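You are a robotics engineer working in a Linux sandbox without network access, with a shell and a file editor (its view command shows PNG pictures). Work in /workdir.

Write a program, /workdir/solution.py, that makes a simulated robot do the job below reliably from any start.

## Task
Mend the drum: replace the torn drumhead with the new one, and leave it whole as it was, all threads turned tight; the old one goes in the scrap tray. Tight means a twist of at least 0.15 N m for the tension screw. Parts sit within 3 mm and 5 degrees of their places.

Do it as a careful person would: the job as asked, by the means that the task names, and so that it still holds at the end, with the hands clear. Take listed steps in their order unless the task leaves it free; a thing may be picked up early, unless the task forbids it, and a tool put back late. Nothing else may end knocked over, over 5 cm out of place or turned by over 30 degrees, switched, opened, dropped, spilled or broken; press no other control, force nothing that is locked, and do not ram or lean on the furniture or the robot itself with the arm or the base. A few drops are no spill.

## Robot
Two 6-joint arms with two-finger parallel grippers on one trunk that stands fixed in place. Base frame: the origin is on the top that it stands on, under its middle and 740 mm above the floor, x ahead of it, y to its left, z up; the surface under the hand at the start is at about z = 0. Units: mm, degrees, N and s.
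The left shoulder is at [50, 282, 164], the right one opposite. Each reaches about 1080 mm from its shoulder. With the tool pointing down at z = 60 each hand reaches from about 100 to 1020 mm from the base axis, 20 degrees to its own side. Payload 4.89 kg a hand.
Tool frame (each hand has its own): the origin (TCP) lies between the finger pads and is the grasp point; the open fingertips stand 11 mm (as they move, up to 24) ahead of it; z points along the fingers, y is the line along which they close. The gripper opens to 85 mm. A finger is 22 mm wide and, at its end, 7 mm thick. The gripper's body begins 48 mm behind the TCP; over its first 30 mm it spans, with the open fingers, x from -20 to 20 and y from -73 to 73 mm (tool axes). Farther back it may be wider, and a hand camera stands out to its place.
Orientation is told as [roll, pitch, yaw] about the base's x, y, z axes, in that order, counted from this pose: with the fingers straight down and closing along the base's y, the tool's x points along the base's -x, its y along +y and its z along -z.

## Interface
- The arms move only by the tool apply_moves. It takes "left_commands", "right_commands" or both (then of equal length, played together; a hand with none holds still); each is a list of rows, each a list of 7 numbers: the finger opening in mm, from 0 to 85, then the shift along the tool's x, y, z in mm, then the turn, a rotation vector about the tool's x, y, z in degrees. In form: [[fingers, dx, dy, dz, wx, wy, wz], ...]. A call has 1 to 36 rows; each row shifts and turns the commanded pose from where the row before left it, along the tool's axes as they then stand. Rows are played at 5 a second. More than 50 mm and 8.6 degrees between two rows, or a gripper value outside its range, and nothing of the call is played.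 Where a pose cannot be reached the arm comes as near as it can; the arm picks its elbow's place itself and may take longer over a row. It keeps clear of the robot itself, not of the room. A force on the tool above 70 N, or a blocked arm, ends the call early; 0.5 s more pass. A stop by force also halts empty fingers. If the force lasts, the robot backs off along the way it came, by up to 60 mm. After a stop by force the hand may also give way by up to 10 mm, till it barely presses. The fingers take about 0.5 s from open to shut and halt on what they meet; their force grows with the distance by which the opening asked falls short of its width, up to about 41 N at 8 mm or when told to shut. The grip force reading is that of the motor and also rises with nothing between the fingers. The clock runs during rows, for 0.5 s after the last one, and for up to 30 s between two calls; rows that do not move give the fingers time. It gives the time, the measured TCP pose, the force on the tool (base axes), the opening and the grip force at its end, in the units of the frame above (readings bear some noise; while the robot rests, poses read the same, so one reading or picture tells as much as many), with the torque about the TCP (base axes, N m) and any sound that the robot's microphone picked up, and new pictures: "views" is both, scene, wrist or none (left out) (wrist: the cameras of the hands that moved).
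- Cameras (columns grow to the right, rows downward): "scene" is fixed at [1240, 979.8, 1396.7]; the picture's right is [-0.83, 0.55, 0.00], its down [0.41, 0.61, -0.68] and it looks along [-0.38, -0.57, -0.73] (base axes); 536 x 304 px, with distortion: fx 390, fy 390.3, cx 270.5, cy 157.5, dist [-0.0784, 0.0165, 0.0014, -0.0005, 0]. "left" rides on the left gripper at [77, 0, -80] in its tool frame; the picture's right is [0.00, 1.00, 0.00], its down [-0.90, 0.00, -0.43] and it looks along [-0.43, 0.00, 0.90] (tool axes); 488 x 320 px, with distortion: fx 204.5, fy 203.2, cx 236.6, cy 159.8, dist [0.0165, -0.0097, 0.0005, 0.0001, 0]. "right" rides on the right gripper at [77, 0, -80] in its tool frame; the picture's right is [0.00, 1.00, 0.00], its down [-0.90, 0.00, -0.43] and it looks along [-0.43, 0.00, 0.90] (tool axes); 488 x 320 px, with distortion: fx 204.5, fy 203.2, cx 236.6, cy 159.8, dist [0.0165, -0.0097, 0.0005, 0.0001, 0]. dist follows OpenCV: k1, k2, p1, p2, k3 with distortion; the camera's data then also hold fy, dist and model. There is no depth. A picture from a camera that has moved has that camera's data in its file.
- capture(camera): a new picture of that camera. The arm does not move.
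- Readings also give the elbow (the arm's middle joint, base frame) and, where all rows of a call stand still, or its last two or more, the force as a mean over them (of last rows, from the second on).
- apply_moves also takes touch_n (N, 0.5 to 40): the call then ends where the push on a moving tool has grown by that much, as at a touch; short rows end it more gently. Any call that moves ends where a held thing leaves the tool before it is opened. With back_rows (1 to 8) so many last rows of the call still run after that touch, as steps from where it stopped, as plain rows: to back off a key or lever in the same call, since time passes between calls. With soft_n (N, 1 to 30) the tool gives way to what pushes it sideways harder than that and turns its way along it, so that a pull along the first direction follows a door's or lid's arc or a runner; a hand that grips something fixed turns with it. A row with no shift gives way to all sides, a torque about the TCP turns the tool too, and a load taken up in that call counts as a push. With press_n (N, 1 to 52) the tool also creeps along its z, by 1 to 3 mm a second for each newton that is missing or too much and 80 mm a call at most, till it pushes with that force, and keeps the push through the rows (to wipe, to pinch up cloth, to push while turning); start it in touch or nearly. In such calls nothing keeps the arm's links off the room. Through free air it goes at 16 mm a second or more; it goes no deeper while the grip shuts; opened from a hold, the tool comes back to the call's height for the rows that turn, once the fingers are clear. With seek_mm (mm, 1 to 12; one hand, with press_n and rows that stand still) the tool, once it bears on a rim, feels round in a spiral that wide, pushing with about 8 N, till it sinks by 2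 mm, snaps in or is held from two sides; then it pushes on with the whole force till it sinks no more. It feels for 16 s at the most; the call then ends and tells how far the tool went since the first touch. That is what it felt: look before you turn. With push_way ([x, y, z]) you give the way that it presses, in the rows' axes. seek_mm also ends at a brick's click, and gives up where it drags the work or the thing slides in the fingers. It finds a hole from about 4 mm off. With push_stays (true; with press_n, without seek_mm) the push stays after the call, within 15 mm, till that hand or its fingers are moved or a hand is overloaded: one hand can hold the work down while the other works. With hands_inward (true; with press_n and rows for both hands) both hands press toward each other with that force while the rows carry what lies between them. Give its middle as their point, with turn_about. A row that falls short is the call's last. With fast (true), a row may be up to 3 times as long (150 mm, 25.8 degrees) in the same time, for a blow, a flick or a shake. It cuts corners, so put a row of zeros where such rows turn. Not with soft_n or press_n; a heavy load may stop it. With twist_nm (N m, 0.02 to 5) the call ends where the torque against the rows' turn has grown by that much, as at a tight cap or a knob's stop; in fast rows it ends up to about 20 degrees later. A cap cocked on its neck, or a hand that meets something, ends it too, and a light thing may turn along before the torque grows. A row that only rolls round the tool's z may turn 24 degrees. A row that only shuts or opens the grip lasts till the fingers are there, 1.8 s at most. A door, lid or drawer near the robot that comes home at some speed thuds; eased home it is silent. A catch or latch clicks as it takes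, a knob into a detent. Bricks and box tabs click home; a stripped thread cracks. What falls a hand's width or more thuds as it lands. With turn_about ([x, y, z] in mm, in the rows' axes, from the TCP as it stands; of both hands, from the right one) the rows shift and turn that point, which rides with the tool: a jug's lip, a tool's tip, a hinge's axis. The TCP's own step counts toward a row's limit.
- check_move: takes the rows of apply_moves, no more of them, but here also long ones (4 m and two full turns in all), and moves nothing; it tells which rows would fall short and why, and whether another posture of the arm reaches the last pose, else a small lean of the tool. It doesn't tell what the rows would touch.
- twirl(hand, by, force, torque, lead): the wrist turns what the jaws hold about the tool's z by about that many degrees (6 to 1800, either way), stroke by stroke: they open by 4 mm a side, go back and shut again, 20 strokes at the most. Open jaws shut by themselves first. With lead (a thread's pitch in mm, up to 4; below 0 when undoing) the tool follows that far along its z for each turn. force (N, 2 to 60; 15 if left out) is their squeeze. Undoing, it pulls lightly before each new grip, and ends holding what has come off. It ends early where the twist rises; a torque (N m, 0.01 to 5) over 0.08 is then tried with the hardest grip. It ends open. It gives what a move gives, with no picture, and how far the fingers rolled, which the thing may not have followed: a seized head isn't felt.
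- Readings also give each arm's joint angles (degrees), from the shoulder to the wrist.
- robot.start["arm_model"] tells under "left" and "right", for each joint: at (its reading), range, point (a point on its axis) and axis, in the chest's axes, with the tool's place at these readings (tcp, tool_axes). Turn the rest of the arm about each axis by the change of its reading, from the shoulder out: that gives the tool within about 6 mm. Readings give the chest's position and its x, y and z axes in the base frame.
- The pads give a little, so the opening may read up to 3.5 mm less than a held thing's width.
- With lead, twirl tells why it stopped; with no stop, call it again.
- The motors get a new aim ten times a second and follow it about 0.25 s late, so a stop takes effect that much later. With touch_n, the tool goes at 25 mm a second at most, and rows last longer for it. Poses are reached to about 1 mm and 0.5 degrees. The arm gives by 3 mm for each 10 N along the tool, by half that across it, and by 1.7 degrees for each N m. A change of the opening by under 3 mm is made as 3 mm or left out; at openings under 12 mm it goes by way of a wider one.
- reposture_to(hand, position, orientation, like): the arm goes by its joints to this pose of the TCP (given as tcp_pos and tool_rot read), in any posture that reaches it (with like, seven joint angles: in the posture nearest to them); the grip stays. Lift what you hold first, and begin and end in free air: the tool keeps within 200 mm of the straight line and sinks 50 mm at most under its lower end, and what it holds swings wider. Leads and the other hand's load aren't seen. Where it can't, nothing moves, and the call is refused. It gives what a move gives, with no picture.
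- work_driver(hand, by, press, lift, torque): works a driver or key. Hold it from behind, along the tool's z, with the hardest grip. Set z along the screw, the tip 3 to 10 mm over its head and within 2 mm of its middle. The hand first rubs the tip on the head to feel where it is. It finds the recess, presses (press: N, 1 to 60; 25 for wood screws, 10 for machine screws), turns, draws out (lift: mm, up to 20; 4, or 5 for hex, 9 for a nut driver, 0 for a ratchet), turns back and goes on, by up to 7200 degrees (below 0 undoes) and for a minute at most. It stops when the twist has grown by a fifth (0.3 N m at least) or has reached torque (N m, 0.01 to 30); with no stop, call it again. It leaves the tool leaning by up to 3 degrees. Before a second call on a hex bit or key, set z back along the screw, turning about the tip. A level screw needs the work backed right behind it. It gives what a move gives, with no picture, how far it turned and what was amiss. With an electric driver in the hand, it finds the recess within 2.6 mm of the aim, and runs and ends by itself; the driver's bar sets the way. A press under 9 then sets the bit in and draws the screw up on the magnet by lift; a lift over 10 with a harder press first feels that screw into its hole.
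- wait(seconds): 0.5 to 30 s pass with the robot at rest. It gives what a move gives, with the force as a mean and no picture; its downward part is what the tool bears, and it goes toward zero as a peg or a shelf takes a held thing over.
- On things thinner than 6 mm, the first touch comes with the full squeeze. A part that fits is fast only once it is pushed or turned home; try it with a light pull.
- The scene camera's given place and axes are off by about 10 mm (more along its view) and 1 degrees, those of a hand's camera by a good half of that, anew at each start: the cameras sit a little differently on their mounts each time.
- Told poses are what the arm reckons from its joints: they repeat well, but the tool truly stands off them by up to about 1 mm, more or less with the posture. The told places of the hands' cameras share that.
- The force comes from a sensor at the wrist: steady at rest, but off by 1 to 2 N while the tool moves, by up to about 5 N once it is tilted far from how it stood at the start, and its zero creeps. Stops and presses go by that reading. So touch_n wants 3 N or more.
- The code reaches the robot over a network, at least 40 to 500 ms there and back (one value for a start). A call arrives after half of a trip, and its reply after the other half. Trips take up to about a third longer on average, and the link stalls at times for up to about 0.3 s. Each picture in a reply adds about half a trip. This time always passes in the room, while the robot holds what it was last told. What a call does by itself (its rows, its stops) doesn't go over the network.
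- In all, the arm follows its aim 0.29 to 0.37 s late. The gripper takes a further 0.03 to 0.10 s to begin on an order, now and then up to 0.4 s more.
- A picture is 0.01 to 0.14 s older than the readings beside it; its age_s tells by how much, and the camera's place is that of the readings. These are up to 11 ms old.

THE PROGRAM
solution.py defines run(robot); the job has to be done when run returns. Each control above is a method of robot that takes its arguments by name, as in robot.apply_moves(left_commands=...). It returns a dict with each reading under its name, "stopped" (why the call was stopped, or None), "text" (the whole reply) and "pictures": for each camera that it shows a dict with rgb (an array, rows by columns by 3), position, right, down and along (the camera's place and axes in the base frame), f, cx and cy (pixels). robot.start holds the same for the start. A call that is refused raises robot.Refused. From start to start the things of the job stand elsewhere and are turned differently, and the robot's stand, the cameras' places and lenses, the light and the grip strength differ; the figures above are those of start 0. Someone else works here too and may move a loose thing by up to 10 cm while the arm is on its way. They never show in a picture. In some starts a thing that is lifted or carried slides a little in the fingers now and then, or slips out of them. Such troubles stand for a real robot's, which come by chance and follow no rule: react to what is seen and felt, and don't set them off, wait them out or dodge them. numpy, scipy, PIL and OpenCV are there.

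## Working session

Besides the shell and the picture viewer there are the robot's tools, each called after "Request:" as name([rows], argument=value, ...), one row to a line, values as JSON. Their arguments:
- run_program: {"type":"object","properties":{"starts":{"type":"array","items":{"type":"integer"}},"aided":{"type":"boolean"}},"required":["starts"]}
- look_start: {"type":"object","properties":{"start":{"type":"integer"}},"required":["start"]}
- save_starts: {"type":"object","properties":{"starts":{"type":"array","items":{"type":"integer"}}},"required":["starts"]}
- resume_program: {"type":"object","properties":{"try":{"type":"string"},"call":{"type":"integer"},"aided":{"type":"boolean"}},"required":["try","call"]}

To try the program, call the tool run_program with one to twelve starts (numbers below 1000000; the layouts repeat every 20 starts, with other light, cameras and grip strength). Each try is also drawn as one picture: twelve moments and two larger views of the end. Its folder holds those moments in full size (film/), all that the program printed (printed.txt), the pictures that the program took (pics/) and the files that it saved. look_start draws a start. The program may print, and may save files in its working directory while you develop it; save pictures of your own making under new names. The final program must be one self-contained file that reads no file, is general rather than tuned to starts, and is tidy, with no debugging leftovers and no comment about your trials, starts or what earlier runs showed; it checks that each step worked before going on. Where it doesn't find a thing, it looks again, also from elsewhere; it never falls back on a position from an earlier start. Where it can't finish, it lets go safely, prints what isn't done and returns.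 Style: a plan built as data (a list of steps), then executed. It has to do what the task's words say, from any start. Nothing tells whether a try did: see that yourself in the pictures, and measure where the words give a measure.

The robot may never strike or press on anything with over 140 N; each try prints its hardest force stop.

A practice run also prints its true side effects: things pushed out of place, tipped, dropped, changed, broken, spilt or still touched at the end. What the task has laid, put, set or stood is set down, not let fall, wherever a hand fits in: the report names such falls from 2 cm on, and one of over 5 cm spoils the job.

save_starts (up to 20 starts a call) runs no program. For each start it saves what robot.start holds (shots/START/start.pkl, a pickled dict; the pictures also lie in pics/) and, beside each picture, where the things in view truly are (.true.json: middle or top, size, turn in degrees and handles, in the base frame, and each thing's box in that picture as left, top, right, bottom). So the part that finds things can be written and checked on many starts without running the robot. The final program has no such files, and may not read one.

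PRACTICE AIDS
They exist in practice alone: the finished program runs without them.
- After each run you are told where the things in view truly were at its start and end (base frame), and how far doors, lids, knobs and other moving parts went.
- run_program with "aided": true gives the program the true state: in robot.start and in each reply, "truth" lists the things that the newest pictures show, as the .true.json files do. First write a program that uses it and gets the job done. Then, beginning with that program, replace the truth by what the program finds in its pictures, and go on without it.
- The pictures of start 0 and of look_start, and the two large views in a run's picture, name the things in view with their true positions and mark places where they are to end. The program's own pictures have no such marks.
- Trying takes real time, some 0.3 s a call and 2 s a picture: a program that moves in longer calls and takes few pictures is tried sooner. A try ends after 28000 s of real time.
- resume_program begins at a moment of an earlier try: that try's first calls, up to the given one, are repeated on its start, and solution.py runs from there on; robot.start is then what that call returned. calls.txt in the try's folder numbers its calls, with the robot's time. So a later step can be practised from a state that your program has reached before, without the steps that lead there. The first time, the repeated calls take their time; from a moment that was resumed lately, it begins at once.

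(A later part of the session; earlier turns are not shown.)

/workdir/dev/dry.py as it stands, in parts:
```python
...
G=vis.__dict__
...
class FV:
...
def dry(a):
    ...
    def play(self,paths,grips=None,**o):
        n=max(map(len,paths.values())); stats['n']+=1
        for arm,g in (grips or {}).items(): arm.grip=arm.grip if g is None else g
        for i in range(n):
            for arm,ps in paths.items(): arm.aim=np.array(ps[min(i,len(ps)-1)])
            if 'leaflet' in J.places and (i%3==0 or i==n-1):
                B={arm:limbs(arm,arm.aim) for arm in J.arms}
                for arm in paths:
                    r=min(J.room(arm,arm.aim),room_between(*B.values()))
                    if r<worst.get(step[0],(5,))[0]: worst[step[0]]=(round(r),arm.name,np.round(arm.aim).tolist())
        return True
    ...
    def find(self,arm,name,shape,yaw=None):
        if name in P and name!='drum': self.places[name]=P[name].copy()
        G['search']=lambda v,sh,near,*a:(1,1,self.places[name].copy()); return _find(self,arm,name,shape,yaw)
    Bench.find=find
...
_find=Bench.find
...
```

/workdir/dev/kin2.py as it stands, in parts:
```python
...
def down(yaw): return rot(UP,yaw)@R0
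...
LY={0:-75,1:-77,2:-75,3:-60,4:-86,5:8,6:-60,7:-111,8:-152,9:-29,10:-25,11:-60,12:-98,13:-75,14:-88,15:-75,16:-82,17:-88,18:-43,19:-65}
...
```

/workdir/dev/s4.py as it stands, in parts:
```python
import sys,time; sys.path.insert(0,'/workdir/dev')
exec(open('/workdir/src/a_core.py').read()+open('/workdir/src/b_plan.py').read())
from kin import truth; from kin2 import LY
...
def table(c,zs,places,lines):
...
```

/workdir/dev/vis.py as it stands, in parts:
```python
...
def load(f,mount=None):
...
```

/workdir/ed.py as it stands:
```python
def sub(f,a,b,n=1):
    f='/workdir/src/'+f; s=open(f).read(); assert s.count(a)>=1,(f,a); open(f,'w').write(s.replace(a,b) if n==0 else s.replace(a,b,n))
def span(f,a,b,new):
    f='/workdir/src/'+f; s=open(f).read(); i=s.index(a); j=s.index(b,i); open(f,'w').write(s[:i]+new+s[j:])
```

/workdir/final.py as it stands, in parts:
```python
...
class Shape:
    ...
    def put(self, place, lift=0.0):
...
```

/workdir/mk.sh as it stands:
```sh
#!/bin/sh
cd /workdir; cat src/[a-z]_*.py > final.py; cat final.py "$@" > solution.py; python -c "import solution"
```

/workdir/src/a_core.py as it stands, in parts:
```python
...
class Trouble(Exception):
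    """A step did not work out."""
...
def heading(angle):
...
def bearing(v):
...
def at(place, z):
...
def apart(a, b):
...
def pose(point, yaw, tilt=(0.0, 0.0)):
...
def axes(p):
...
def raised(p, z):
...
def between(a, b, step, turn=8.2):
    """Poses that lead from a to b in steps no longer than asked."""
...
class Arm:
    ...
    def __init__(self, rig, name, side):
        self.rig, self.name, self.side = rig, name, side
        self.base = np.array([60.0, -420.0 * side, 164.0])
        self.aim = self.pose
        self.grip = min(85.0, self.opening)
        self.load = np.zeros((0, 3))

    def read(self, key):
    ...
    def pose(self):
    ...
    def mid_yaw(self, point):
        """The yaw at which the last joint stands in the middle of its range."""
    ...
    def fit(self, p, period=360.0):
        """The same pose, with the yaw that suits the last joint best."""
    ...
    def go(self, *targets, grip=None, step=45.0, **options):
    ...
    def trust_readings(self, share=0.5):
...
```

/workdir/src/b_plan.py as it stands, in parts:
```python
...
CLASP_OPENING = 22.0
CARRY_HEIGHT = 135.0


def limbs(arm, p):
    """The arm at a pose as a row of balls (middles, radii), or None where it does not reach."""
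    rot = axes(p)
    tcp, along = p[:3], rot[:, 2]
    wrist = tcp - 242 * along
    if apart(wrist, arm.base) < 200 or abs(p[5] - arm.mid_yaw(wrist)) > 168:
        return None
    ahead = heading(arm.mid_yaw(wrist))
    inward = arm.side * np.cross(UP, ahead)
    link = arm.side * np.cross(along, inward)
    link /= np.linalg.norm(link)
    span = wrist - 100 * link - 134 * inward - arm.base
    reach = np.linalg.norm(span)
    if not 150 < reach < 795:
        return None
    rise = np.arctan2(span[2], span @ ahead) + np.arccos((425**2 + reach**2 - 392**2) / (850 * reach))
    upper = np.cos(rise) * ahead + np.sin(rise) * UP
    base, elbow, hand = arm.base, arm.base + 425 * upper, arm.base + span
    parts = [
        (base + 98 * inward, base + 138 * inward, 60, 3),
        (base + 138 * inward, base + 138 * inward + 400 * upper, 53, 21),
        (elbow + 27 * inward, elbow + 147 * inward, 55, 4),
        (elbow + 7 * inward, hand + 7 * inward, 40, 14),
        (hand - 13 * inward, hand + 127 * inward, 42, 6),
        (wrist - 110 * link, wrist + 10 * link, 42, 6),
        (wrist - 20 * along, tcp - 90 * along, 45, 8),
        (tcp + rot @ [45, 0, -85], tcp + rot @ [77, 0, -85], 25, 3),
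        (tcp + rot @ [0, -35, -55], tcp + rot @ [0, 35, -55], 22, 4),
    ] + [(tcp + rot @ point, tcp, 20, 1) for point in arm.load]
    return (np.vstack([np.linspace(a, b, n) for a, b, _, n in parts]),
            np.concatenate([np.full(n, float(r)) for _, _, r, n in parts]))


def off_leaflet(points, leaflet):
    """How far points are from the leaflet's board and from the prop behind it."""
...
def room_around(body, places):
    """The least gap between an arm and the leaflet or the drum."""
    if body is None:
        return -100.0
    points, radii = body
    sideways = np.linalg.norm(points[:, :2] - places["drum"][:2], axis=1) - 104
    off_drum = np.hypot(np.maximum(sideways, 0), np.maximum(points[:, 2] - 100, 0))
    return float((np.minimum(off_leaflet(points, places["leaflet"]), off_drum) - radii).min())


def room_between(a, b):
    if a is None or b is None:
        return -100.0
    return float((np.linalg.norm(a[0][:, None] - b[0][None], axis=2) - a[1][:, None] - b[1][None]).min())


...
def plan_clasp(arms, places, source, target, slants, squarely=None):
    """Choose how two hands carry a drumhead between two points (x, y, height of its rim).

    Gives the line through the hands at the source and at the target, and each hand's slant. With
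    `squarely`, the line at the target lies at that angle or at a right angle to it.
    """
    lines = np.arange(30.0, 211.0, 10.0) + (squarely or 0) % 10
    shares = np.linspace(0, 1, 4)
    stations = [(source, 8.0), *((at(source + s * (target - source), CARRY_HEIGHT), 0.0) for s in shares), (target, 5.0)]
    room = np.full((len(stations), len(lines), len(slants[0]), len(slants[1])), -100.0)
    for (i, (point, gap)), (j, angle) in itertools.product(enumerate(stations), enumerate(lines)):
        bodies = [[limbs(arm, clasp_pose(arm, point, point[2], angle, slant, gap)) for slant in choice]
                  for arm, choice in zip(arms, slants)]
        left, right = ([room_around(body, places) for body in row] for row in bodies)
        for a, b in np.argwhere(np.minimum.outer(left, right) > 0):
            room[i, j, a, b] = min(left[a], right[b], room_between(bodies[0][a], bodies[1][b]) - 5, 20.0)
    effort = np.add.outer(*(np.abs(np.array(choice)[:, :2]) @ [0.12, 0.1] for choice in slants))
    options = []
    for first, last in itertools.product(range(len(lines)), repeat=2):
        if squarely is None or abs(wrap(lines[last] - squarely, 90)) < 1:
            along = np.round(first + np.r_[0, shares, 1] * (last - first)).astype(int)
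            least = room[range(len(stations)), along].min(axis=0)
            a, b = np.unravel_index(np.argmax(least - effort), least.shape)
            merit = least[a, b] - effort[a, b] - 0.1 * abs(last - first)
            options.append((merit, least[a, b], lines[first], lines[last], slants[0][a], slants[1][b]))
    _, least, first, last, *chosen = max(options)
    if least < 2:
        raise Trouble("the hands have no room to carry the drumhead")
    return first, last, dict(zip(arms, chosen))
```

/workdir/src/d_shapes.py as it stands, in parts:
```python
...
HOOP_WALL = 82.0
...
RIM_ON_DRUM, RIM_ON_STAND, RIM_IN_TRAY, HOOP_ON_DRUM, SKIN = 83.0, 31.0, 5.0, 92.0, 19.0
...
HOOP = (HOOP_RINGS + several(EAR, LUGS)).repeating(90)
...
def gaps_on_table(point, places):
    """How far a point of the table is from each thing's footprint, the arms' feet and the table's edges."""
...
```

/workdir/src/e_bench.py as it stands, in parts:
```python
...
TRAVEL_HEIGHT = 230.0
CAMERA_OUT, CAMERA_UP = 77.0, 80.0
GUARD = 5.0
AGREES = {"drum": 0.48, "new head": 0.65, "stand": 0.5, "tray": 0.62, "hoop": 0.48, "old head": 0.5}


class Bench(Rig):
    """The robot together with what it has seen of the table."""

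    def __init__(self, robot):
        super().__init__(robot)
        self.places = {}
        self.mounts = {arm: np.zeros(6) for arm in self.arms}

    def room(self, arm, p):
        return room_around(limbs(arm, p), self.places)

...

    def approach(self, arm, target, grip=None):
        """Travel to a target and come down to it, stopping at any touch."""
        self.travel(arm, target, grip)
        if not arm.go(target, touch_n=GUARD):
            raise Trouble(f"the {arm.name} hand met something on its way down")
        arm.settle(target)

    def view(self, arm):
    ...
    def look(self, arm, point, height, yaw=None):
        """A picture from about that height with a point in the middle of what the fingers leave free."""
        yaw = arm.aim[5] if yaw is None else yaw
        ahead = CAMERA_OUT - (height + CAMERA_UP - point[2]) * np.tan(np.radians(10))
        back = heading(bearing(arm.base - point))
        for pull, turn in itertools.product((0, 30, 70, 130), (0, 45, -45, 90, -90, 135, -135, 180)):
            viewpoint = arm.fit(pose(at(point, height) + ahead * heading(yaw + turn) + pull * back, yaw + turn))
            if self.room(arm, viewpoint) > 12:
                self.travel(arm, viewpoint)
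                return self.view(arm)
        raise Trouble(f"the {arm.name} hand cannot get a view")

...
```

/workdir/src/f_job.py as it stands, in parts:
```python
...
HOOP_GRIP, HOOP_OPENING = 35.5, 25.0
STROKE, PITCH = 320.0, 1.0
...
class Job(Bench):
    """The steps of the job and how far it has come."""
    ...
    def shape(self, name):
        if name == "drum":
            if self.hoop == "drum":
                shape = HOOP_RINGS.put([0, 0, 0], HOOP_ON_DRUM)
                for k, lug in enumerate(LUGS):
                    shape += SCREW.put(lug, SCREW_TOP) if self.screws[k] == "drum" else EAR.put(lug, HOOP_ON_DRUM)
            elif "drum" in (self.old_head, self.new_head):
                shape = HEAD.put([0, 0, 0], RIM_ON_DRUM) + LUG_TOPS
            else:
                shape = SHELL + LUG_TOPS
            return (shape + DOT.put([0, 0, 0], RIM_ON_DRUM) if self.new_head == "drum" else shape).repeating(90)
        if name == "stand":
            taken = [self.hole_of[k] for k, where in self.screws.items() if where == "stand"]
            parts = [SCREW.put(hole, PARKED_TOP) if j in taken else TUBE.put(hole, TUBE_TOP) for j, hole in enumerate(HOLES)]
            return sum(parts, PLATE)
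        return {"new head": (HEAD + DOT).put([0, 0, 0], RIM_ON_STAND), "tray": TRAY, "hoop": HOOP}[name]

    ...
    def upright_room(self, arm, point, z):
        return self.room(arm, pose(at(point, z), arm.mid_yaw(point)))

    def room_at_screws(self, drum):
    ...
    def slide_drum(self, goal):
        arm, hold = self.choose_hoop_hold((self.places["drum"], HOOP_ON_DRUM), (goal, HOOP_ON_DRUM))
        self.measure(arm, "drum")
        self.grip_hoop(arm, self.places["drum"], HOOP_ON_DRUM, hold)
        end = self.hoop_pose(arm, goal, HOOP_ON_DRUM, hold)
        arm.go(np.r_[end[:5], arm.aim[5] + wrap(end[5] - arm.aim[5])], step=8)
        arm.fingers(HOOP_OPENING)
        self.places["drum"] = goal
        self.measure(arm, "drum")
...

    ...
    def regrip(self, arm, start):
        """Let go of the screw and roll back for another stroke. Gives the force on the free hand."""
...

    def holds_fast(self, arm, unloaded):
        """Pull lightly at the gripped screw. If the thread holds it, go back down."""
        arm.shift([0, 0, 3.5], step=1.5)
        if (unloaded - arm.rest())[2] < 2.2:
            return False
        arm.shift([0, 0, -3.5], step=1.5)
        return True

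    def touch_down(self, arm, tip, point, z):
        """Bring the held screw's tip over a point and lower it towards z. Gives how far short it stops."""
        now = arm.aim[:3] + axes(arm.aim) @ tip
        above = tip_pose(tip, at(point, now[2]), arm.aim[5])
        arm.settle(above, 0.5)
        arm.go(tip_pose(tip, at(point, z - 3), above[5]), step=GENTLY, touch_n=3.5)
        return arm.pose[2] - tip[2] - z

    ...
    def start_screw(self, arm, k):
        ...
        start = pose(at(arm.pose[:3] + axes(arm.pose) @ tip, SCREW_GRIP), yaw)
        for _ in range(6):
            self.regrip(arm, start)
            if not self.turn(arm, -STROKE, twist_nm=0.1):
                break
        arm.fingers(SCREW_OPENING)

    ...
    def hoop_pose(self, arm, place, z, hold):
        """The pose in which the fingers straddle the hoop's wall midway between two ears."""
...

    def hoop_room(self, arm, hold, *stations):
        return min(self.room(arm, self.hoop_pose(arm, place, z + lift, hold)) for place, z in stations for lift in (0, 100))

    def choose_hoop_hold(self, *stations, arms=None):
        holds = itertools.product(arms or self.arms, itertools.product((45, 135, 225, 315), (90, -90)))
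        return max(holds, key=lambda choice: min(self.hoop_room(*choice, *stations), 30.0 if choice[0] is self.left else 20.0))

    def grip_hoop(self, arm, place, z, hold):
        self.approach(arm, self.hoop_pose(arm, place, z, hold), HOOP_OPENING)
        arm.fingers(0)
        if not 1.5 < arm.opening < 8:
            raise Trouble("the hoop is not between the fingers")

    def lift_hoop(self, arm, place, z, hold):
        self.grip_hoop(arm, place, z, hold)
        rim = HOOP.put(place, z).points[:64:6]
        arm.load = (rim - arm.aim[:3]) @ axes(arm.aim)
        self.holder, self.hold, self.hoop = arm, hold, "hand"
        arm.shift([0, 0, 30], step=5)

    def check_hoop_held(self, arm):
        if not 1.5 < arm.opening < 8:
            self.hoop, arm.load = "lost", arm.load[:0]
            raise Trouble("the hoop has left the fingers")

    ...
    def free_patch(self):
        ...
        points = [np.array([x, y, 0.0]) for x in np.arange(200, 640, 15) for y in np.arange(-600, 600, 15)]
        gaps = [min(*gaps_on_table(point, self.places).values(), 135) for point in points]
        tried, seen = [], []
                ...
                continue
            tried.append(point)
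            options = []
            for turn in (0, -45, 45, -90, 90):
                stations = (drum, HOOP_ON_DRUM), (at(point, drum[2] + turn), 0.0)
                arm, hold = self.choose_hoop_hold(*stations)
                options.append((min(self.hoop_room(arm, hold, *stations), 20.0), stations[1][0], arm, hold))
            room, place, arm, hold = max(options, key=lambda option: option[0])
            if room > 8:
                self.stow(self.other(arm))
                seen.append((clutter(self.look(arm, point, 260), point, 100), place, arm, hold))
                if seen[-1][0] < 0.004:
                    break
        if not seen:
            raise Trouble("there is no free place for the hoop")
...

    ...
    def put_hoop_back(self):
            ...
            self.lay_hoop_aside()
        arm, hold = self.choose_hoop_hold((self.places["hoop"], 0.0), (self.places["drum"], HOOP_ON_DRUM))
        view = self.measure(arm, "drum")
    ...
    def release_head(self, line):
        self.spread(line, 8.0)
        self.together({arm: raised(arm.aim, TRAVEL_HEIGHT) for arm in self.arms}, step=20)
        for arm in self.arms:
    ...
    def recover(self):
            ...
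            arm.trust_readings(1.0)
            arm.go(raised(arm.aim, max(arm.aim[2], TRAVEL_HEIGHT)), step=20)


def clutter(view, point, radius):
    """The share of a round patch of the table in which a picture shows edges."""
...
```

```bash
cd /workdir; python lg.py 023_start23 'put in screw 1' 0 66 --t | cut -c1-200
```

```text
== STEP put in screw 1 call 331 
#332 t=758.4 l 338.8 326.8 399.7 0 -0.3 0.1 F -0.4 0.1 -0.7 T -0.03 -0.07 0.01 o 24.8 0.2 
#333 t=761.8 r 527.6 77.6 229 -0.4 -0.1 -94.1 F -0.1 0.7 0.3 T -0.09 -0.05 0.02 o 22.4 0 
#334 view v0334r drum 466 -38 50 87 0 new 466 -39 92 72 0 hoop 466 -38 102 88 0 crew 553 111 41 -129 2 crew 505 114 41 -114 1 crew 601 108 41 -49 2 crew 458 117 41 -118 2 tor 451 272 14 88 0 tand 530 
   fit 150 0.78 1 529 112.8 -4.4 was 530.3 113.4 -4.2
#335 t=763.8 r 459.7 118 229.5 0.3 -0.3 -94.6 F 0.3 0.3 0.1 T -0.03 0.03 0.02 o 38.4 0.1 
#336 t=770.4 r 459.4 118.3 83.2 0.1 -0.2 -94.6 F 0 1 0.1 T -0.13 0 0.01 o 38.4 0 touch_n: 5
#337 t=771.4 r 459 118.3 84.5 -0.3 0 -94.1 F -0.1 0.6 0.2 T -0.07 -0.02 0 o 38.4 0 
#338 t=772.8 r 459 118.2 84.3 -0.1 0.5 -94.1 F -0.19 0.68 0.39 T -0.06 -0.02 0 o 24.8 37.1 
#339 t=774.5 r 458.3 117.7 129.3 -0.1 0.5 -94.1 F 0.1 0.4 -0.8 T -0.04 0.02 -0.01 o 24.8 37.4 
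#340 t=776.7 r 467.2 -53.5 229.6 -0.1 0.5 -94.1 F 0.1 0.8 -0.4 T -0.11 0.02 0 o 24.8 36.9 
#341 view v0341r drum 466 -38 50 87 0 new 466 -39 92 72 0 hoop 466 -38 102 88 0 crew 554 111 41 -129 1 crew 506 114 41 -114 0 crew 602 108 41 -50 1 crew 467 -54 187 -117 2 tor 451 272 14 88 0 tand 530
   pin 25 0.94 465.4 -56.3 off -1.7 -3.4
#342 t=778.4 r 465 -70.5 283.9 -0.3 0.1 -94.1 F -0.1 1.3 -0.5 T -0.18 -0.02 -0.02 o 24.8 36.7 
#343 view v0343r drum 466 -38 50 87 0 new 466 -39 92 72 0 hoop 466 -38 102 88 0 crew 554 111 41 -129 1 crew 506 114 41 -114 0 crew 602 108 41 -50 1 crew 464 -71 241 -117 2 tor 451 272 14 88 0 tand 530
   fit 150 0.73 1 465.4 -38.8 42.8 was 467.8 -37.5 42.9
#344 t=786.9 r 540.4 25.1 231.1 -0.2 0.2 -169.3 F -0.3 0.6 -0.5 T -0.09 -0.06 -0.01 o 24.8 36.6 
#345 t=789.4 r 539.7 25.6 188.1 0.1 -0.1 -168.9 F 0 1.1 -0.6 T -0.14 0.01 0.02 o 24.8 36.5 touch_n: 5
#346 t=790.3 r 539.7 25.7 186.7 0.1 0 -168.4 F 0.3 1.2 -0.1 T -0.15 0.04 0.01 o 24.8 36.9 
#347 t=791.7 r 539.7 25.7 186.7 0.1 0 -168.4 F 0.24 1.23 -0.18 T -0.18 0.05 0.01 o 24.8 36.7 
#348 t=793.6 r 539.7 25.4 188 0.1 0 -168.9 F 0.3 1 -0.2 T -0.12 0.05 0 o 24.8 37.1 
#349 t=794.5 r 539.6 25.7 186.8 0.1 0 -168.9 F -0.1 0.8 -0.2 T -0.11 -0.02 0 o 24.8 36.8 
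#350 t=799.1 r 539.5 25.6 158.7 0.1 0 -168.9 F 0.2 0.6 -0.4 T -0.09 0.04 0.01 o 24.8 36.4 touch_n: 3.5
#351 t=801 r 538.9 24.8 158.7 0 0 -168.9 F 0.4 1.3 0.3 T -0.06 0.02 0 o 24.8 37 
#352 t=804 r 539.6 25.7 142.7 -0.1 0.1 -168.9 F 2.7 4.1 -2.2 T -0.04 -0.04 0.01 o 24.8 37.1 touch_n: 3.5 row 12 right TOUCH
#353 t=806.4 r 538.4 24 142.2 -0.3 -0.1 131.5 F 7 6 3.9 T 0.04 0.04 0.03 o 24.8 36.1 press_n: 4
#354 t=807.8 r 537.6 23 142.8 -0.4 -0.1 131.5 F 5.2 4.7 -1.7 T 0.09 -0.15 0 o 24.8 36.5 
#355 t=809.1 r 537.5 23.1 142.7 -0.4 0 131.4 F 5.02 4.86 -1.55 T 0.04 -0.14 -0.01 o 24.8 36.9 
#356 t=811.5 r 540 25.2 146.3 -0.1 -0.4 -168.8 F 0.3 0.6 -0.5 T -0.09 0.04 -0.01 o 24.8 37 
#357 t=812.5 r 540.5 24.5 146.7 0.3 -0.1 -168.9 F -0.3 0.8 -0.5 T -0.11 0 0.01 o 24.8 36.9 
#358 t=813.4 r 541.7 24.8 147.7 0 0.2 -168.3 F -1 0.4 -0.5 T -0.14 0 -0.01 o 24.8 36.6 
#359 t=814.4 r 541.7 24.8 147.7 0 0.2 -168.9 F -0.5 0.7 0 T -0.1 -0.03 -0.01 o 24.8 36.5 
#360 t=815.6 r 541.4 24.9 147.1 0 0.1 -168.8 F -0.9 0.4 0 T -0.08 0.02 0 o 24.8 37.2 touch_n: 3.5 row 3 right TOUCH
#361 t=818 r 540.3 22.4 142.8 -0.1 -0.2 130.9 F 5.4 4.4 -0.9 T 0.06 -0.09 0.03 o 24.8 37.2 press_n: 4
#362 t=819.5 r 539.1 21.1 146.5 0 -0.2 131 F 0.5 0.9 -0.4 T -0.11 0.01 0 o 24.8 36.1 
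#363 t=820.9 r 539 21.4 146.7 -0.1 -0.2 131.2 F 0.3 1.02 -0.5 T -0.13 0.06 0 o 24.8 36.8 
#364 t=823.2 r 541.5 25.4 149.3 0.1 -0.4 -168.5 F -0.3 0.4 -0.3 T -0.15 0.02 0 o 24.8 36.8 
#365 t=824.2 r 540.7 25.7 148.5 0.2 0.3 -168.6 F 0 0.7 -0.2 T -0.19 0.01 -0.01 o 24.8 37.3 
#366 t=825.1 r 540.7 25.7 148.3 -0.2 -0.1 -169.1 F 0.2 1 -0.4 T -0.12 0.02 0.01 o 24.8 36.8 
#367 t=826.1 r 540.6 26.9 148.6 -0.1 -0.1 -168.5 F -0.4 0.5 -0.4 T -0.11 -0.06 0 o 24.8 37.4 
#368 t=827.3 r 540.6 26.9 148.4 -0.2 -0.1 -168.6 F -0.2 0.7 0.4 T -0.1 -0.02 0 o 24.8 36.5 touch_n: 3.5 row 3 right TOUCH
#369 t=829.8 r 538.1 24.3 146.8 -0.1 0.5 131 F 2.2 0.5 2.9 T -0.14 -0.18 -0.01 o 24.8 37.1 press_n: 4
#370 t=831.2 r 537.9 24.2 148.7 0.1 0.1 131.1 F 0.1 1 -0.2 T -0.13 0.01 0.01 o 24.8 36.8 
#371 t=832.5 r 538 24.1 148.7 0 0.2 131.1 F -0.07 1 -0.33 T -0.13 -0.02 0 o 24.8 36.9 
#372 t=834.9 r 540.7 26.5 150.7 0 -0.4 -168.6 F -0.1 0.3 -0.2 T -0.07 0.03 -0.01 o 24.8 37.2 
#373 t=835.9 r 539.4 26.3 152.1 -0.4 0 -168.6 F 0.2 0.6 -0.4 T -0.09 0.04 -0.02 o 24.8 36.8 
#374 t=836.8 r 538.4 26.7 152 0.4 0 -168.6 F 0.2 0.5 -0.3 T -0.06 0.03 -0.01 o 24.8 36.7 
#375 t=837.8 r 538.2 26.8 152.4 -0.2 -0.1 -169 F 0 1.2 -0.2 T -0.15 0 -0.01 o 24.8 36.6 
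#376 t=839.6 r 538.2 26.9 148.4 -0.2 0 -168.9 F 0.3 0.8 0.7 T -0.04 -0.02 0.02 o 24.8 36.7 touch_n: 3.5 row 6 right TOUCH
#377 t=842 r 536 24.2 148.2 -0.4 0 131.2 F 1.1 1.5 5 T 0.02 -0.01 0 o 24.8 36.8 press_n: 4
#378 t=843.4 r 535.3 23 150 -0.1 0 131.4 F 0.1 0.8 -0.3 T -0.11 0.02 -0.01 o 24.8 37.1 
#379 t=844.7 r 535.3 23.1 150 -0.1 0 131.4 F 0.32 0.77 -0.34 T -0.08 0.02 0 o 24.8 36.7 
#380 t=847.1 r 538.2 27.2 151.9 0.3 -0.2 -168.8 F -1 0.4 -0.4 T -0.11 -0.03 0 o 24.8 37.1 
#381 t=848.1 r 537.2 24.9 153.5 0.2 -0.1 -168.9 F 0 1.4 -0.2 T -0.1 0.01 -0.01 o 24.8 36.6 
#382 t=850 r 537.4 24.9 148.2 0.3 -0.2 -168.9 F 0.3 1.1 0.9 T -0.15 0.04 -0.01 o 24.8 37.1 touch_n: 3.5 row 7 right TOUCH
#383 t=852.3 r 535.2 22.3 148.3 -0.6 -0.1 131.3 F 1 1 4.1 T 0 -0.04 -0.02 o 24.8 36.6 press_n: 4
#384 t=853.7 r 535 21.9 149.8 -0.1 -0.4 131.7 F 1.4 1.2 -0.8 T -0.08 -0.04 0 o 24.8 37.5 
#385 t=855.1 r 535 22 150 -0.1 -0.4 131.7 F 1 1.07 -0.77 T -0.09 -0.06 0 o 24.8 36.8 
#386 t=857.4 r 537.4 25.3 152.4 0 -0.5 -168.7 F 0 0.3 -0.5 T -0.04 0.01 -0.01 o 24.8 37 
#387 t=858.4 r 538.4 23.7 152.9 0.4 -0.2 -168.6 F -0.4 0.6 -0.1 T -0.06 0.02 -0.01 o 24.8 36.1 
#388 t=859.3 r 537.8 22.7 153.9 0 0.2 -168.5 F -0.6 0.9 -0.5 T -0.08 -0.08 -0.01 o 24.8 36.6 
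#389 t=861.8 r 539 22.5 145.3 0 0.4 -168.6 F 1.2 1.2 -0.3 T -0.03 -0.07 0 o 24.8 36.1 touch_n: 3.5 row 9 right TOUCH
#390 t=864.1 r 538 21 141.9 -0.3 -0.2 131.1 F 6.2 4.7 1.4 T 0.07 -0.11 0.03 o 24.8 37 press_n: 4
#391 t=865.5 r 537 20.9 143.1 -0.5 -0.2 130.8 F 4.7 3.9 -2.8 T 0.13 -0.22 0.03 o 24.8 36.9 
#392 t=866.9 r 536.9 20.9 143.1 -0.5 -0.1 130.8 F 4.65 3.93 -2.89 T 0.13 -0.22 0.02 o 24.8 36.7 
#393 t=868.2 r 537.5 21.4 141.9 -0.3 -0.2 130.8 F 5 6.2 1.2 T -0.01 -0.11 -0.01 o 24.8 36.7 
```

```bash
cd /workdir; cat > /tmp/e.py <<'E'
from ed import *
# ---- core
sub('a_core.py','''        self.base = np.array([60.0, -420.0 * side, 164.0])
''','''        self.base = np.array([60.0, -420.0 * side, 164.0])
        self.home = pose([340, 20 - 308 * side, 400], 0)
''')
sub('a_core.py','self.load = np.zeros((0, 3))','self.load = None')
# ---- plan
sub('b_plan.py','''CARRY_HEIGHT = 135.0
''','''CARRY_HEIGHT = 135.0
UPPER_ARM, HAND = slice(0, 28), slice(-15, None)
''')
sub('b_plan.py','150 < reach < 795','150 < reach < 805')
sub('b_plan.py','''    parts = [
''','''    parts = [
        (at(base, 0), base, 65, 4),
''')
sub('b_plan.py','''    ] + [(tcp + rot @ point, tcp, 20, 1) for point in arm.load]
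    return (np.vstack([np.linspace(a, b, n) for a, b, _, n in parts]),
            np.concatenate([np.full(n, float(r)) for _, _, r, n in parts]))
''','''    ]
    body = np.vstack([np.linspace([*a, radius], [*b, radius], count) for a, b, radius, count in parts])
    return body if room_between(body[UPPER_ARM], body[HAND]) > 10 else None
''')
sub('b_plan.py','"""The arm at a pose as a row of balls (middles, radii), or None where it does not reach."""','"""The arm at a pose as a row of balls (x, y, z, radius), or None where it does not reach."""')
sub('b_plan.py','    points, radii = body\n','    points, radii = body[:, :3], body[:, 3]\n')
sub('b_plan.py','''    return float((np.linalg.norm(a[0][:, None] - b[0][None], axis=2) - a[1][:, None] - b[1][None]).min())''',
'''    return float((np.linalg.norm(a[:, None, :3] - b[:, :3], axis=2) - a[:, 3:] - b[:, 3]).min())''')
# ---- bench
span('e_bench.py','    def room(self, arm, p):','    def approach(','''    def room(self, arm, p, load=None, other_at=None):
        """The least gap that an arm at a pose and its load (points in the tool's axes) leave to anything."""
        other = self.other(arm)
        body, beside = limbs(arm, p), limbs(other, other.home if other_at is None else other_at)
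        gaps = [room_around(body, self.places), room_between(body, beside)]
        if load is not None and body is not None:
            carried = np.c_[p[:3] + load @ axes(p).T, np.full(len(load), 20.0)]
            gaps += [off_leaflet(carried[:, :3], self.places["leaflet"]).min() - 20,
                     room_between(carried, beside), room_between(carried, body[UPPER_ARM])]
        return min(gaps)

    def way(self, arm, start, end, load=None, other_at=None):
        """The corners of a clear way from above one pose to above another, or None."""
        def room(*corners):
            poses = [p for a, b in zip(corners, corners[1:]) for p in between(a, b, 45.0, 20.0)]
            return min(self.room(arm, p, load, other_at) for p in poses)

        start, end = aloft(arm, start), aloft(arm, end)
        enough = min(15.0, room(start, start), room(end, end)) - 2
        middle = (start + end) / 2
        back = np.r_[heading(bearing(arm.base - middle[:3])), 0, 0, 0]
        detours = ((80, 0), (0, -80), (60, 80), (80, -80), (150, 80), (150, 180))
        ways = [[start, end]] + [[start, raised(middle + pull * back, middle[2] + rise), end] for rise, pull in detours]
        rooms = []
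        for corners in ways:
            rooms.append(room(*corners))
            if rooms[-1] >= enough:
                break
        return ways[np.argmax(rooms)] if max(rooms) >= 0 else None

    def travel(self, arm, target, grip=None):
        """Take a hand up and across until it stands over a target, clear of all that is on the table."""
        way = self.way(arm, arm.aim, target, arm.load, self.other(arm).aim)
        if way is None:
            raise Trouble(f"the {arm.name} arm has no clear way")
        if grip is not None and arm.aim[2] < way[0][2] - 1:
            arm.go(way[0])
        if not arm.go(*way, grip=grip):
            raise Trouble(f"the {arm.name} arm was stopped on its way")
        arm.trust_readings()

    def stow(self, arm):
        if np.abs(arm.aim - arm.home).max() > 20:
            self.travel(arm, arm.home)

''')
sub('e_bench.py','''class Bench(Rig):''','''def aloft(arm, p):
    """The pose at travelling height over a pose, or a little lower where that is out of reach."""
    choices = [raised(p, max(p[2], TRAVEL_HEIGHT - less)) for less in (0, 15, 30)]
    return next((choice for choice in choices if limbs(arm, choice) is not None), choices[-1])


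class Bench(Rig):''')
span('e_bench.py','        back = heading(bearing(arm.base - point))','        raise Trouble(f"the {arm.name} hand cannot get a view")','''        back = bearing(arm.base - point)
        shifts = [np.zeros(3)] + [far * heading(back + angle) for far in (30, 70, 130) for angle in (0, 180, 90, -90)]
        for shift, turn in itertools.product(shifts, (0, 45, -45, 90, -90, 135, -135, 180)):
            viewpoint = arm.fit(pose(at(point, height) + ahead * heading(yaw + turn) + shift, yaw + turn))
            if self.room(arm, viewpoint, arm.load) > 12 and self.way(arm, arm.aim, viewpoint, arm.load):
                self.travel(arm, viewpoint)
                return self.view(arm)
''')
# ---- job
sub('f_job.py','''        return self.room(arm, pose(at(point, z), arm.mid_yaw(point)))
''','''        p = pose(at(point, z), arm.mid_yaw(point))
        return min(self.room(arm, p), self.room(arm, aloft(arm, p)))
''')
span('f_job.py','    def holds_fast(','    def touch_down(','''    def holds_fast(self, arm, unloaded):
        """Pull at the gripped screw until it follows or resists. If the thread holds it, go back down."""
        aim, height = arm.aim, arm.pose[2]
        for pull in np.arange(3.0, 9.0, 1.2):
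            self.play({arm: [raised(aim, aim[2] + pull)] * 4})
            if (unloaded - arm.force)[2] > 2.2:
                arm.go(aim)
                return True
            if arm.pose[2] > height + 2.5:
                break
        return False

''')
sub('f_job.py','''        for _ in range(6):
            self.regrip(arm, start)
            if not self.turn(arm, -STROKE, twist_nm=0.1):
                break
''','''        for stroke in range(6):
            unloaded = self.regrip(arm, start)
            if not self.turn(arm, -STROKE, twist_nm=0.1):
                break
            if stroke == 0 and not self.holds_fast(arm, unloaded):
                self.screws[k] = "hand"
                raise Trouble("the screw has not taken the thread")
''')
span('f_job.py','    def hoop_room(','    def grip_hoop(','''    def hoop_room(self, arm, hold, *stations):
        """The room that a hand has for carrying the hoop from one station (place, height) to another."""
        poses = [self.hoop_pose(arm, place, z, hold) for place, z in stations]
        room = min(self.room(arm, q, hoop_load(hold)) for p in poses for q in (p, aloft(arm, p)))
        return room if room < 8 or self.way(arm, *poses, hoop_load(hold)) else 0.0

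    def choose_hoop_hold(self, *stations):
        """The hand and the hold (where on the hoop, the tool's yaw from there) with most room, and that room."""
        holds = itertools.product(self.arms, itertools.product((45, 135, 225, 315), (90, -90)))
        choices = [(arm, hold, min(self.hoop_room(arm, hold, *stations), 25.0)) for arm, hold in holds]
        return max(choices, key=lambda choice: choice[2])

''')
sub('f_job.py','arm, hold = self.choose_hoop_hold((self.places["drum"], HOOP_ON_DRUM), (goal','arm, hold, _ = self.choose_hoop_hold((self.places["drum"], HOOP_ON_DRUM), (goal')
sub('f_job.py','arm, hold = self.choose_hoop_hold((self.places["hoop"], 0.0)','arm, hold, _ = self.choose_hoop_hold((self.places["hoop"], 0.0)')
sub('f_job.py','''        rim = HOOP.put(place, z).points[:64:6]
        arm.load = (rim - arm.aim[:3]) @ axes(arm.aim)
''','''        arm.load = hoop_load(hold)
''')
sub('f_job.py','arm.load[:0]','None',0)
span('f_job.py','            options = []\n            for turn in (0, -45','        if not seen:','''            for turn in (0, -45, 45, -90, 90):
                place = at(point, drum[2] + turn)
                arm, hold, room = self.choose_hoop_hold((drum, HOOP_ON_DRUM), (place, 0.0))
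                if room > 12:
                    self.stow(self.other(arm))
                    seen.append((clutter(self.look(arm, point, 260), point, 100), place, arm, hold))
                    break
            if seen and seen[-1][0] < 0.004:
                break
''')
sub('f_job.py','''def clutter(view''','''def hoop_load(hold):
    """Points round the held hoop, in the tool's axes."""
    middle = np.array([0.0, np.sign(hold[1]) * HOOP_WALL, HOOP_GRIP - 10])
    return middle + 90 * heading(np.arange(0, 360, 20))


def clutter(view''')
sub('f_job.py','arm.go(raised(arm.aim, max(arm.aim[2], TRAVEL_HEIGHT)), step=20)','arm.go(aloft(arm, arm.aim), step=20)')
E
python /tmp/e.py; python - <<'E'
import sys; sys.path.insert(0,'/workdir/dev')
import os; os.chdir('/workdir/dev')
from vis import *
J=Job(Rb); pl=np.array([500,0,10.])
for h in ((45,90),(135,-90)):
    p=J.hoop_pose(J.left,pl,0,h); print((p[:3]+hoop_load(h)@axes(p).T).mean(0))
print(LY)
E
cd dev; python - <<'E'
s=open('dry.py').read()
s=s.replace("""        G['search']=lambda v,sh,near,*a:(1,1,self.places[name].copy()); return _find(self,arm,name,shape,yaw)""","""        G['search']=lambda v,sh,near,*a:(1,1,self.places[name].copy()); r=_find(self,arm,name,shape,yaw); G['search']=lambda v,sh,near,*a:(1,1,near); return r""")
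s=s.replace("r=min(J.room(arm,arm.aim),room_between(*B.values()))","r=J.room(arm,arm.aim,arm.load,J.other(arm).aim)")
open('dry.py','w').write(s)
E
time python dry.py "[0]"
```

```text
[500.   0.  10.]
[500.  -0.  10.]
{0: -75, 1: -77, 2: -75, 3: -60, 4: -86, 5: 8, 6: -60, 7: -111, 8: -152, 9: -29, 10: -25, 11: -60, 12: -98, 13: -75, 14: -88, 15: -75, 16: -82, 17: -88, 18: -43, 19: -65}
0.0  ok  hoop [230.0, 270.0] 
1.0  ok shift 110 hoop [215.0, 255.0] 
2.0  ok  hoop [245.0, 285.0] 
3.0  ok  hoop [215.0, 270.0] 
4.0  ok  hoop [215.0, 255.0] 
5.0  ok  hoop [305.0, -450.0] 
6.0  ok  hoop [245.0, 285.0] 
7.0  ok shift 30 hoop [215.0, 240.0] {'seat the new head': (-100, 'left', [711.0, -59.0, 230.0, 4.0, 14.0, -149.0])}
8.0  FAIL seat the new head: the left arm has no clear way seat_new_head>lift_head>travel {}  hoop [200.0, 225.0] {'seat the new head': (4, 'right', [513.0, -369.0, 230.0, -11.0, 8.0, 9.0])}
9.0  ok  hoop [305.0, -450.0] 
10.0  ok  hoop [575.0, -480.0] 
11.0  ok  hoop [215.0, 270.0] 
12.0  ok  hoop [200.0, 240.0] 
13.0  ok shift 20 hoop [230.0, 270.0] {'lay the hoop aside': (4, 'left', [311.0, 280.0, 185.0, 0.0, 0.0, -83.0])}
14.0  ok  hoop [230.0, 255.0] 
15.0  ok  hoop [230.0, 270.0] 
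16.0  ok  hoop [215.0, 255.0] 
17.0  ok  hoop [230.0, 255.0] 
18.0  ok shift 120 hoop [245.0, 300.0] 
19.0  ok shift 29 hoop [230.0, 270.0] 
real	2m14.822s
user	4m22.478s
sys	0m0.068s
```

```bash
cd /workdir; cat > /tmp/e.py <<'E'
from ed import *
span('e_bench.py','def aloft(arm, p):','class Bench(Rig):','')
sub('e_bench.py','''    def way(self''','''    def aloft(self, arm, p):
        """The pose at travelling height over a pose, or a little lower where the arm has more room there."""
        choices = [raised(p, max(p[2], TRAVEL_HEIGHT - less)) for less in (0, 15, 30)]
        return max(choices, key=lambda choice: min(self.room(arm, choice), 12.0))

    def way(self''')
sub('e_bench.py','start, end = aloft(arm, start), aloft(arm, end)','start, end = self.aloft(arm, start), self.aloft(arm, end)')
sub('f_job.py','aloft(arm,','self.aloft(arm,',0)
sub('f_job.py','{arm: raised(arm.aim, TRAVEL_HEIGHT) for arm in self.arms}','{arm: self.aloft(arm, arm.aim) for arm in self.arms}')
span('b_plan.py','    stations = [(source, 8.0)','    room = np.full','''    stations = [(at(source, APPROACH_HEIGHT), 8.0), (source, 8.0),
                *((at(source + share * (target - source), CARRY_HEIGHT), 0.0) for share in shares),
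                (target, 5.0), (at(target, APPROACH_HEIGHT), 8.0)]
''')
sub('b_plan.py','np.r_[0, shares, 1]','np.r_[0, 0, shares, 1, 1]')
sub('b_plan.py','CARRY_HEIGHT = 135.0','CARRY_HEIGHT, APPROACH_HEIGHT = 135.0, 178.0')
E
python /tmp/e.py; python lg.py 023_start21 'lay the hoop' --m | grep -B3 -A3 '!!' | head -12 | cut -c1-120; python - <<'E'
import sys; sys.path.insert(0,'/workdir/dev')
import os; os.chdir('/workdir/dev')
from vis import *
v=load(sorted(glob.glob('/workdir/runs/023_start21/v0*.pkl'))[-1]); st=v.d['state']; print(st['hold'],st['places'])
J=Job(Rb); J.places=st['places']
p=J.hoop_pose(J.left,st['places']['hoop'],0,st['hold'])
for z in (230,200,150,100,35): print(z,J.room(J.left,raised(p,z),hoop_load(st['hold'])))
E
cd dev; time python dry.py "[0]" 7 8 13 1
```

```text
#345 t=678.3 l 646.2 -125 127.6 -0.1 0.1 109 F -1.2 0.8 0.4 T 0.01 o 24.8 0 
#346 t=679.6 l 646.3 -125.2 127.7 -0.1 0.1 109.2 F -0.86 0.31 0.37 T 0.11 o 4.8 44.4 
#347 t=681.5 l 646.1 -124.5 157.4 -0.3 0.1 109 F -0.7 0.4 -1.7 T -0.01 o 4.8 44.3 
#348 t=685.6 l 297.9 280.2 229.5 -0.5 0.4 108.4 F 17 -4.4 2.1 T 0.28 o 4.8 44.6  !! the left upper arm leant on somethin
#349 t=687 l 299.4 280.7 222.3 -0.4 0.3 108.6 F 5.9 -1.7 0.6 T 0.13 o 5.2 44.6 touch_n: 5 !! the left upper arm leant on
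!! TROUBLE Troublethe left hand met something on its way down
#350 t=687.9 l 298.8 281 229.9 -0.7 0.4 108.7 F 5.4 -1.8 0 T 0.17 o 4.8 44.5  !! the left upper arm leant on something u
#351 t=688.8 r 340.2 -288.5 399.8 0.4 -0.1 -0.1 F 0.21 0.63 0.22 T 0.01 o 38 0  !! the left upper arm leant on something
#352 t=690 l 293.7 280.3 230.2 -0.2 0.2 107.6 F 8.1 -0.2 1 T -0.11 o 4.8 44.4  !! the left upper arm leant on something 
#353 t=696.1 l 294.7 280 106.6 1.3 -0.1 107 F 8.4 0.7 -2.1 T -0.19 o 4 42.8 touch_n: 5 !! the left upper arm leant on so
!! TROUBLE Troublethe left hand met something on its way down
#354 t=698.2 l 297.8 278.6 234.8 -2.2 0.7 107.4 F 32.2 -2.6 5.2 T -0.08 o 6.4 45.6  !! the left upper arm leant on somet
None {'drum': array([ 573.86, -153.53,  -27.16]), 'new head': array([ 409.86, -318.01,    0.  ]), 'stand': array([543.35,  65.23,  22.98]), 'tray': array([460.71, 270.51,  17.45]), 'leaflet': array([203.94, -73.87,   1.5 ]), 'hoop': array([215.  , 255.  , -27.16])}
7.0  ok shift 30 hoop [215.0, 240.0] {'seat the new head': (3, 'right', [602.0, -296.0, 153.0, 6.0, 8.0, -35.0])}
8.0  ok  hoop [200.0, 225.0] {'seat the new head': (3, 'right', [674.0, -93.0, 97.0, -14.0, 4.0, 29.0])}
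13.0  ok  hoop [230.0, 270.0] {'lay the hoop aside': (4, 'left', [311.0, 280.0, 185.0, 0.0, 0.0, -83.0])}
1.0  ok shift 110 hoop [215.0, 255.0] Traceback (most recent call last):
  File "<stdin>", line 6, in <module>
  File "<string>", line 1069, in hoop_pose
TypeError: 'NoneType' object is not subscriptable

real	0m38.343s
user	1m11.191s
sys	0m0.093s
```

```bash
cd /workdir; python - <<'E'
import sys; sys.path.insert(0,'/workdir/dev')
import os; os.chdir('/workdir/dev')
from vis import *
v=load(sorted(glob.glob('/workdir/runs/023_start21/v0*.pkl'))[-1]); st=v.d['state']
J=Job(Rb); J.places=st['places']
for hold in ((45,90),(135,90),(225,90),(315,90),(45,-90),(135,-90),(225,-90),(315,-90)):
  p=J.hoop_pose(J.left,st['places']['hoop'],0,hold)
  print(hold,p,[round(J.room(J.left,raised(p,z),hoop_load(hold))) for z in (230,200,150,107,35)])
E
```

```text
(45, 90) [293.06 280.12  35.5    0.     0.   107.84] [2, -8, 1, 13, 29]
(135, 90) [189.88 333.06  35.5    0.     0.   197.84] [-100, -100, -100, -100, -100]
(225, 90) [136.94 229.88  35.5    0.     0.   -72.16] [16, 10, 12, 13, -100]
(315, 90) [240.12 176.94  35.5    0.     0.    17.84] [13, 5, -7, -1, -15]
(45, -90) [293.06 280.12  35.5    0.     0.   -72.16] [2, -8, 1, 13, 29]
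(135, -90) [189.88 333.06  35.5    0.     0.    17.84] [-100, -100, -100, -100, -100]
(225, -90) [136.94 229.88  35.5    0.     0.   107.84] [16, 5, -2, 10, -100]
(315, -90) [ 240.12  176.94   35.5     0.      0.   -162.16] [13, 11, 9, 15, -15]
```

```bash
cd /workdir; cat > /tmp/e.py <<'E'
from ed import *
sub('e_bench.py','np.full(len(load), 20.0)]','np.full(len(load), LOAD_MARGIN)]')
sub('e_bench.py','''            gaps += [off_leaflet(carried[:, :3], self.places["leaflet"]).min() - 20,''','''            gaps += [off_leaflet(carried[:, :3], self.places["leaflet"]).min() - 15,''')
sub('e_bench.py','GUARD = 5.0\n','GUARD = 5.0\nLOAD_MARGIN = 35.0\n')
sub('f_job.py','''        room = min(self.room(arm, q, hoop_load(hold)) for p in poses for q in (p, self.aloft(arm, p)))
''','''        room = min(self.room(arm, q, hoop_load(hold)) for p in poses for q in np.linspace(p, self.aloft(arm, p), 5))
''')
span('f_job.py','        gaps = [min(*gaps_on_table(point, self.places).values(), 135) for point','            tried.append(point)','''        gaps = [min(*gaps_on_table(point, self.places).values(), 130) for point in points]
        cramped = [0.2 * max(290 - apart(point, arm.base) for arm in self.arms) for point in points]
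        tried, seen = [], []
        for index in np.argsort([max(c, 0) + 0.01 * apart(p, drum) - gap for p, gap, c in zip(points, gaps, cramped)]):
            point = points[index]
            if gaps[index] < 100 or len(seen) > 2 or any(apart(point, other) < 40 for other in tried):
                continue
''')
E
python /tmp/e.py; cd dev; time python dry.py "[0]"
```

```text
0.0  ok  hoop [230.0, 270.0] 
1.0  ok shift 110 hoop [230.0, 255.0] 
2.0  ok  hoop [245.0, 270.0] 
3.0  ok  hoop [605.0, -195.0] 
4.0  ok  hoop [410.0, 15.0] 
5.0  ok  hoop [575.0, -450.0] 
6.0  ok  hoop [245.0, 285.0] 
7.0  ok shift 30 hoop [215.0, 240.0] {'seat the new head': (3, 'right', [602.0, -296.0, 153.0, 6.0, 8.0, -35.0])}
8.0  ok  hoop [215.0, 195.0] {'seat the new head': (3, 'right', [674.0, -93.0, 97.0, -14.0, 4.0, 29.0])}
9.0  ok  hoop [590.0, -435.0] 
10.0  ok  hoop [590.0, -465.0] 
11.0  ok  hoop [230.0, 270.0] 
12.0  ok  hoop [215.0, 240.0] 
13.0  ok  hoop [230.0, 270.0] 
14.0  ok  hoop [230.0, 255.0] 
15.0  ok  hoop [230.0, 255.0] 
16.0  ok  hoop [215.0, 255.0] 
17.0  ok  hoop [230.0, 255.0] 
18.0  ok shift 120 hoop [245.0, 300.0] 
19.0  ok shift 29 hoop [230.0, 270.0] 
real	3m31.054s
user	6m44.091s
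sys	0m0.079s
```

```bash
cd /workdir; ./mk.sh src/dev.py
```

```text
(no output)
```

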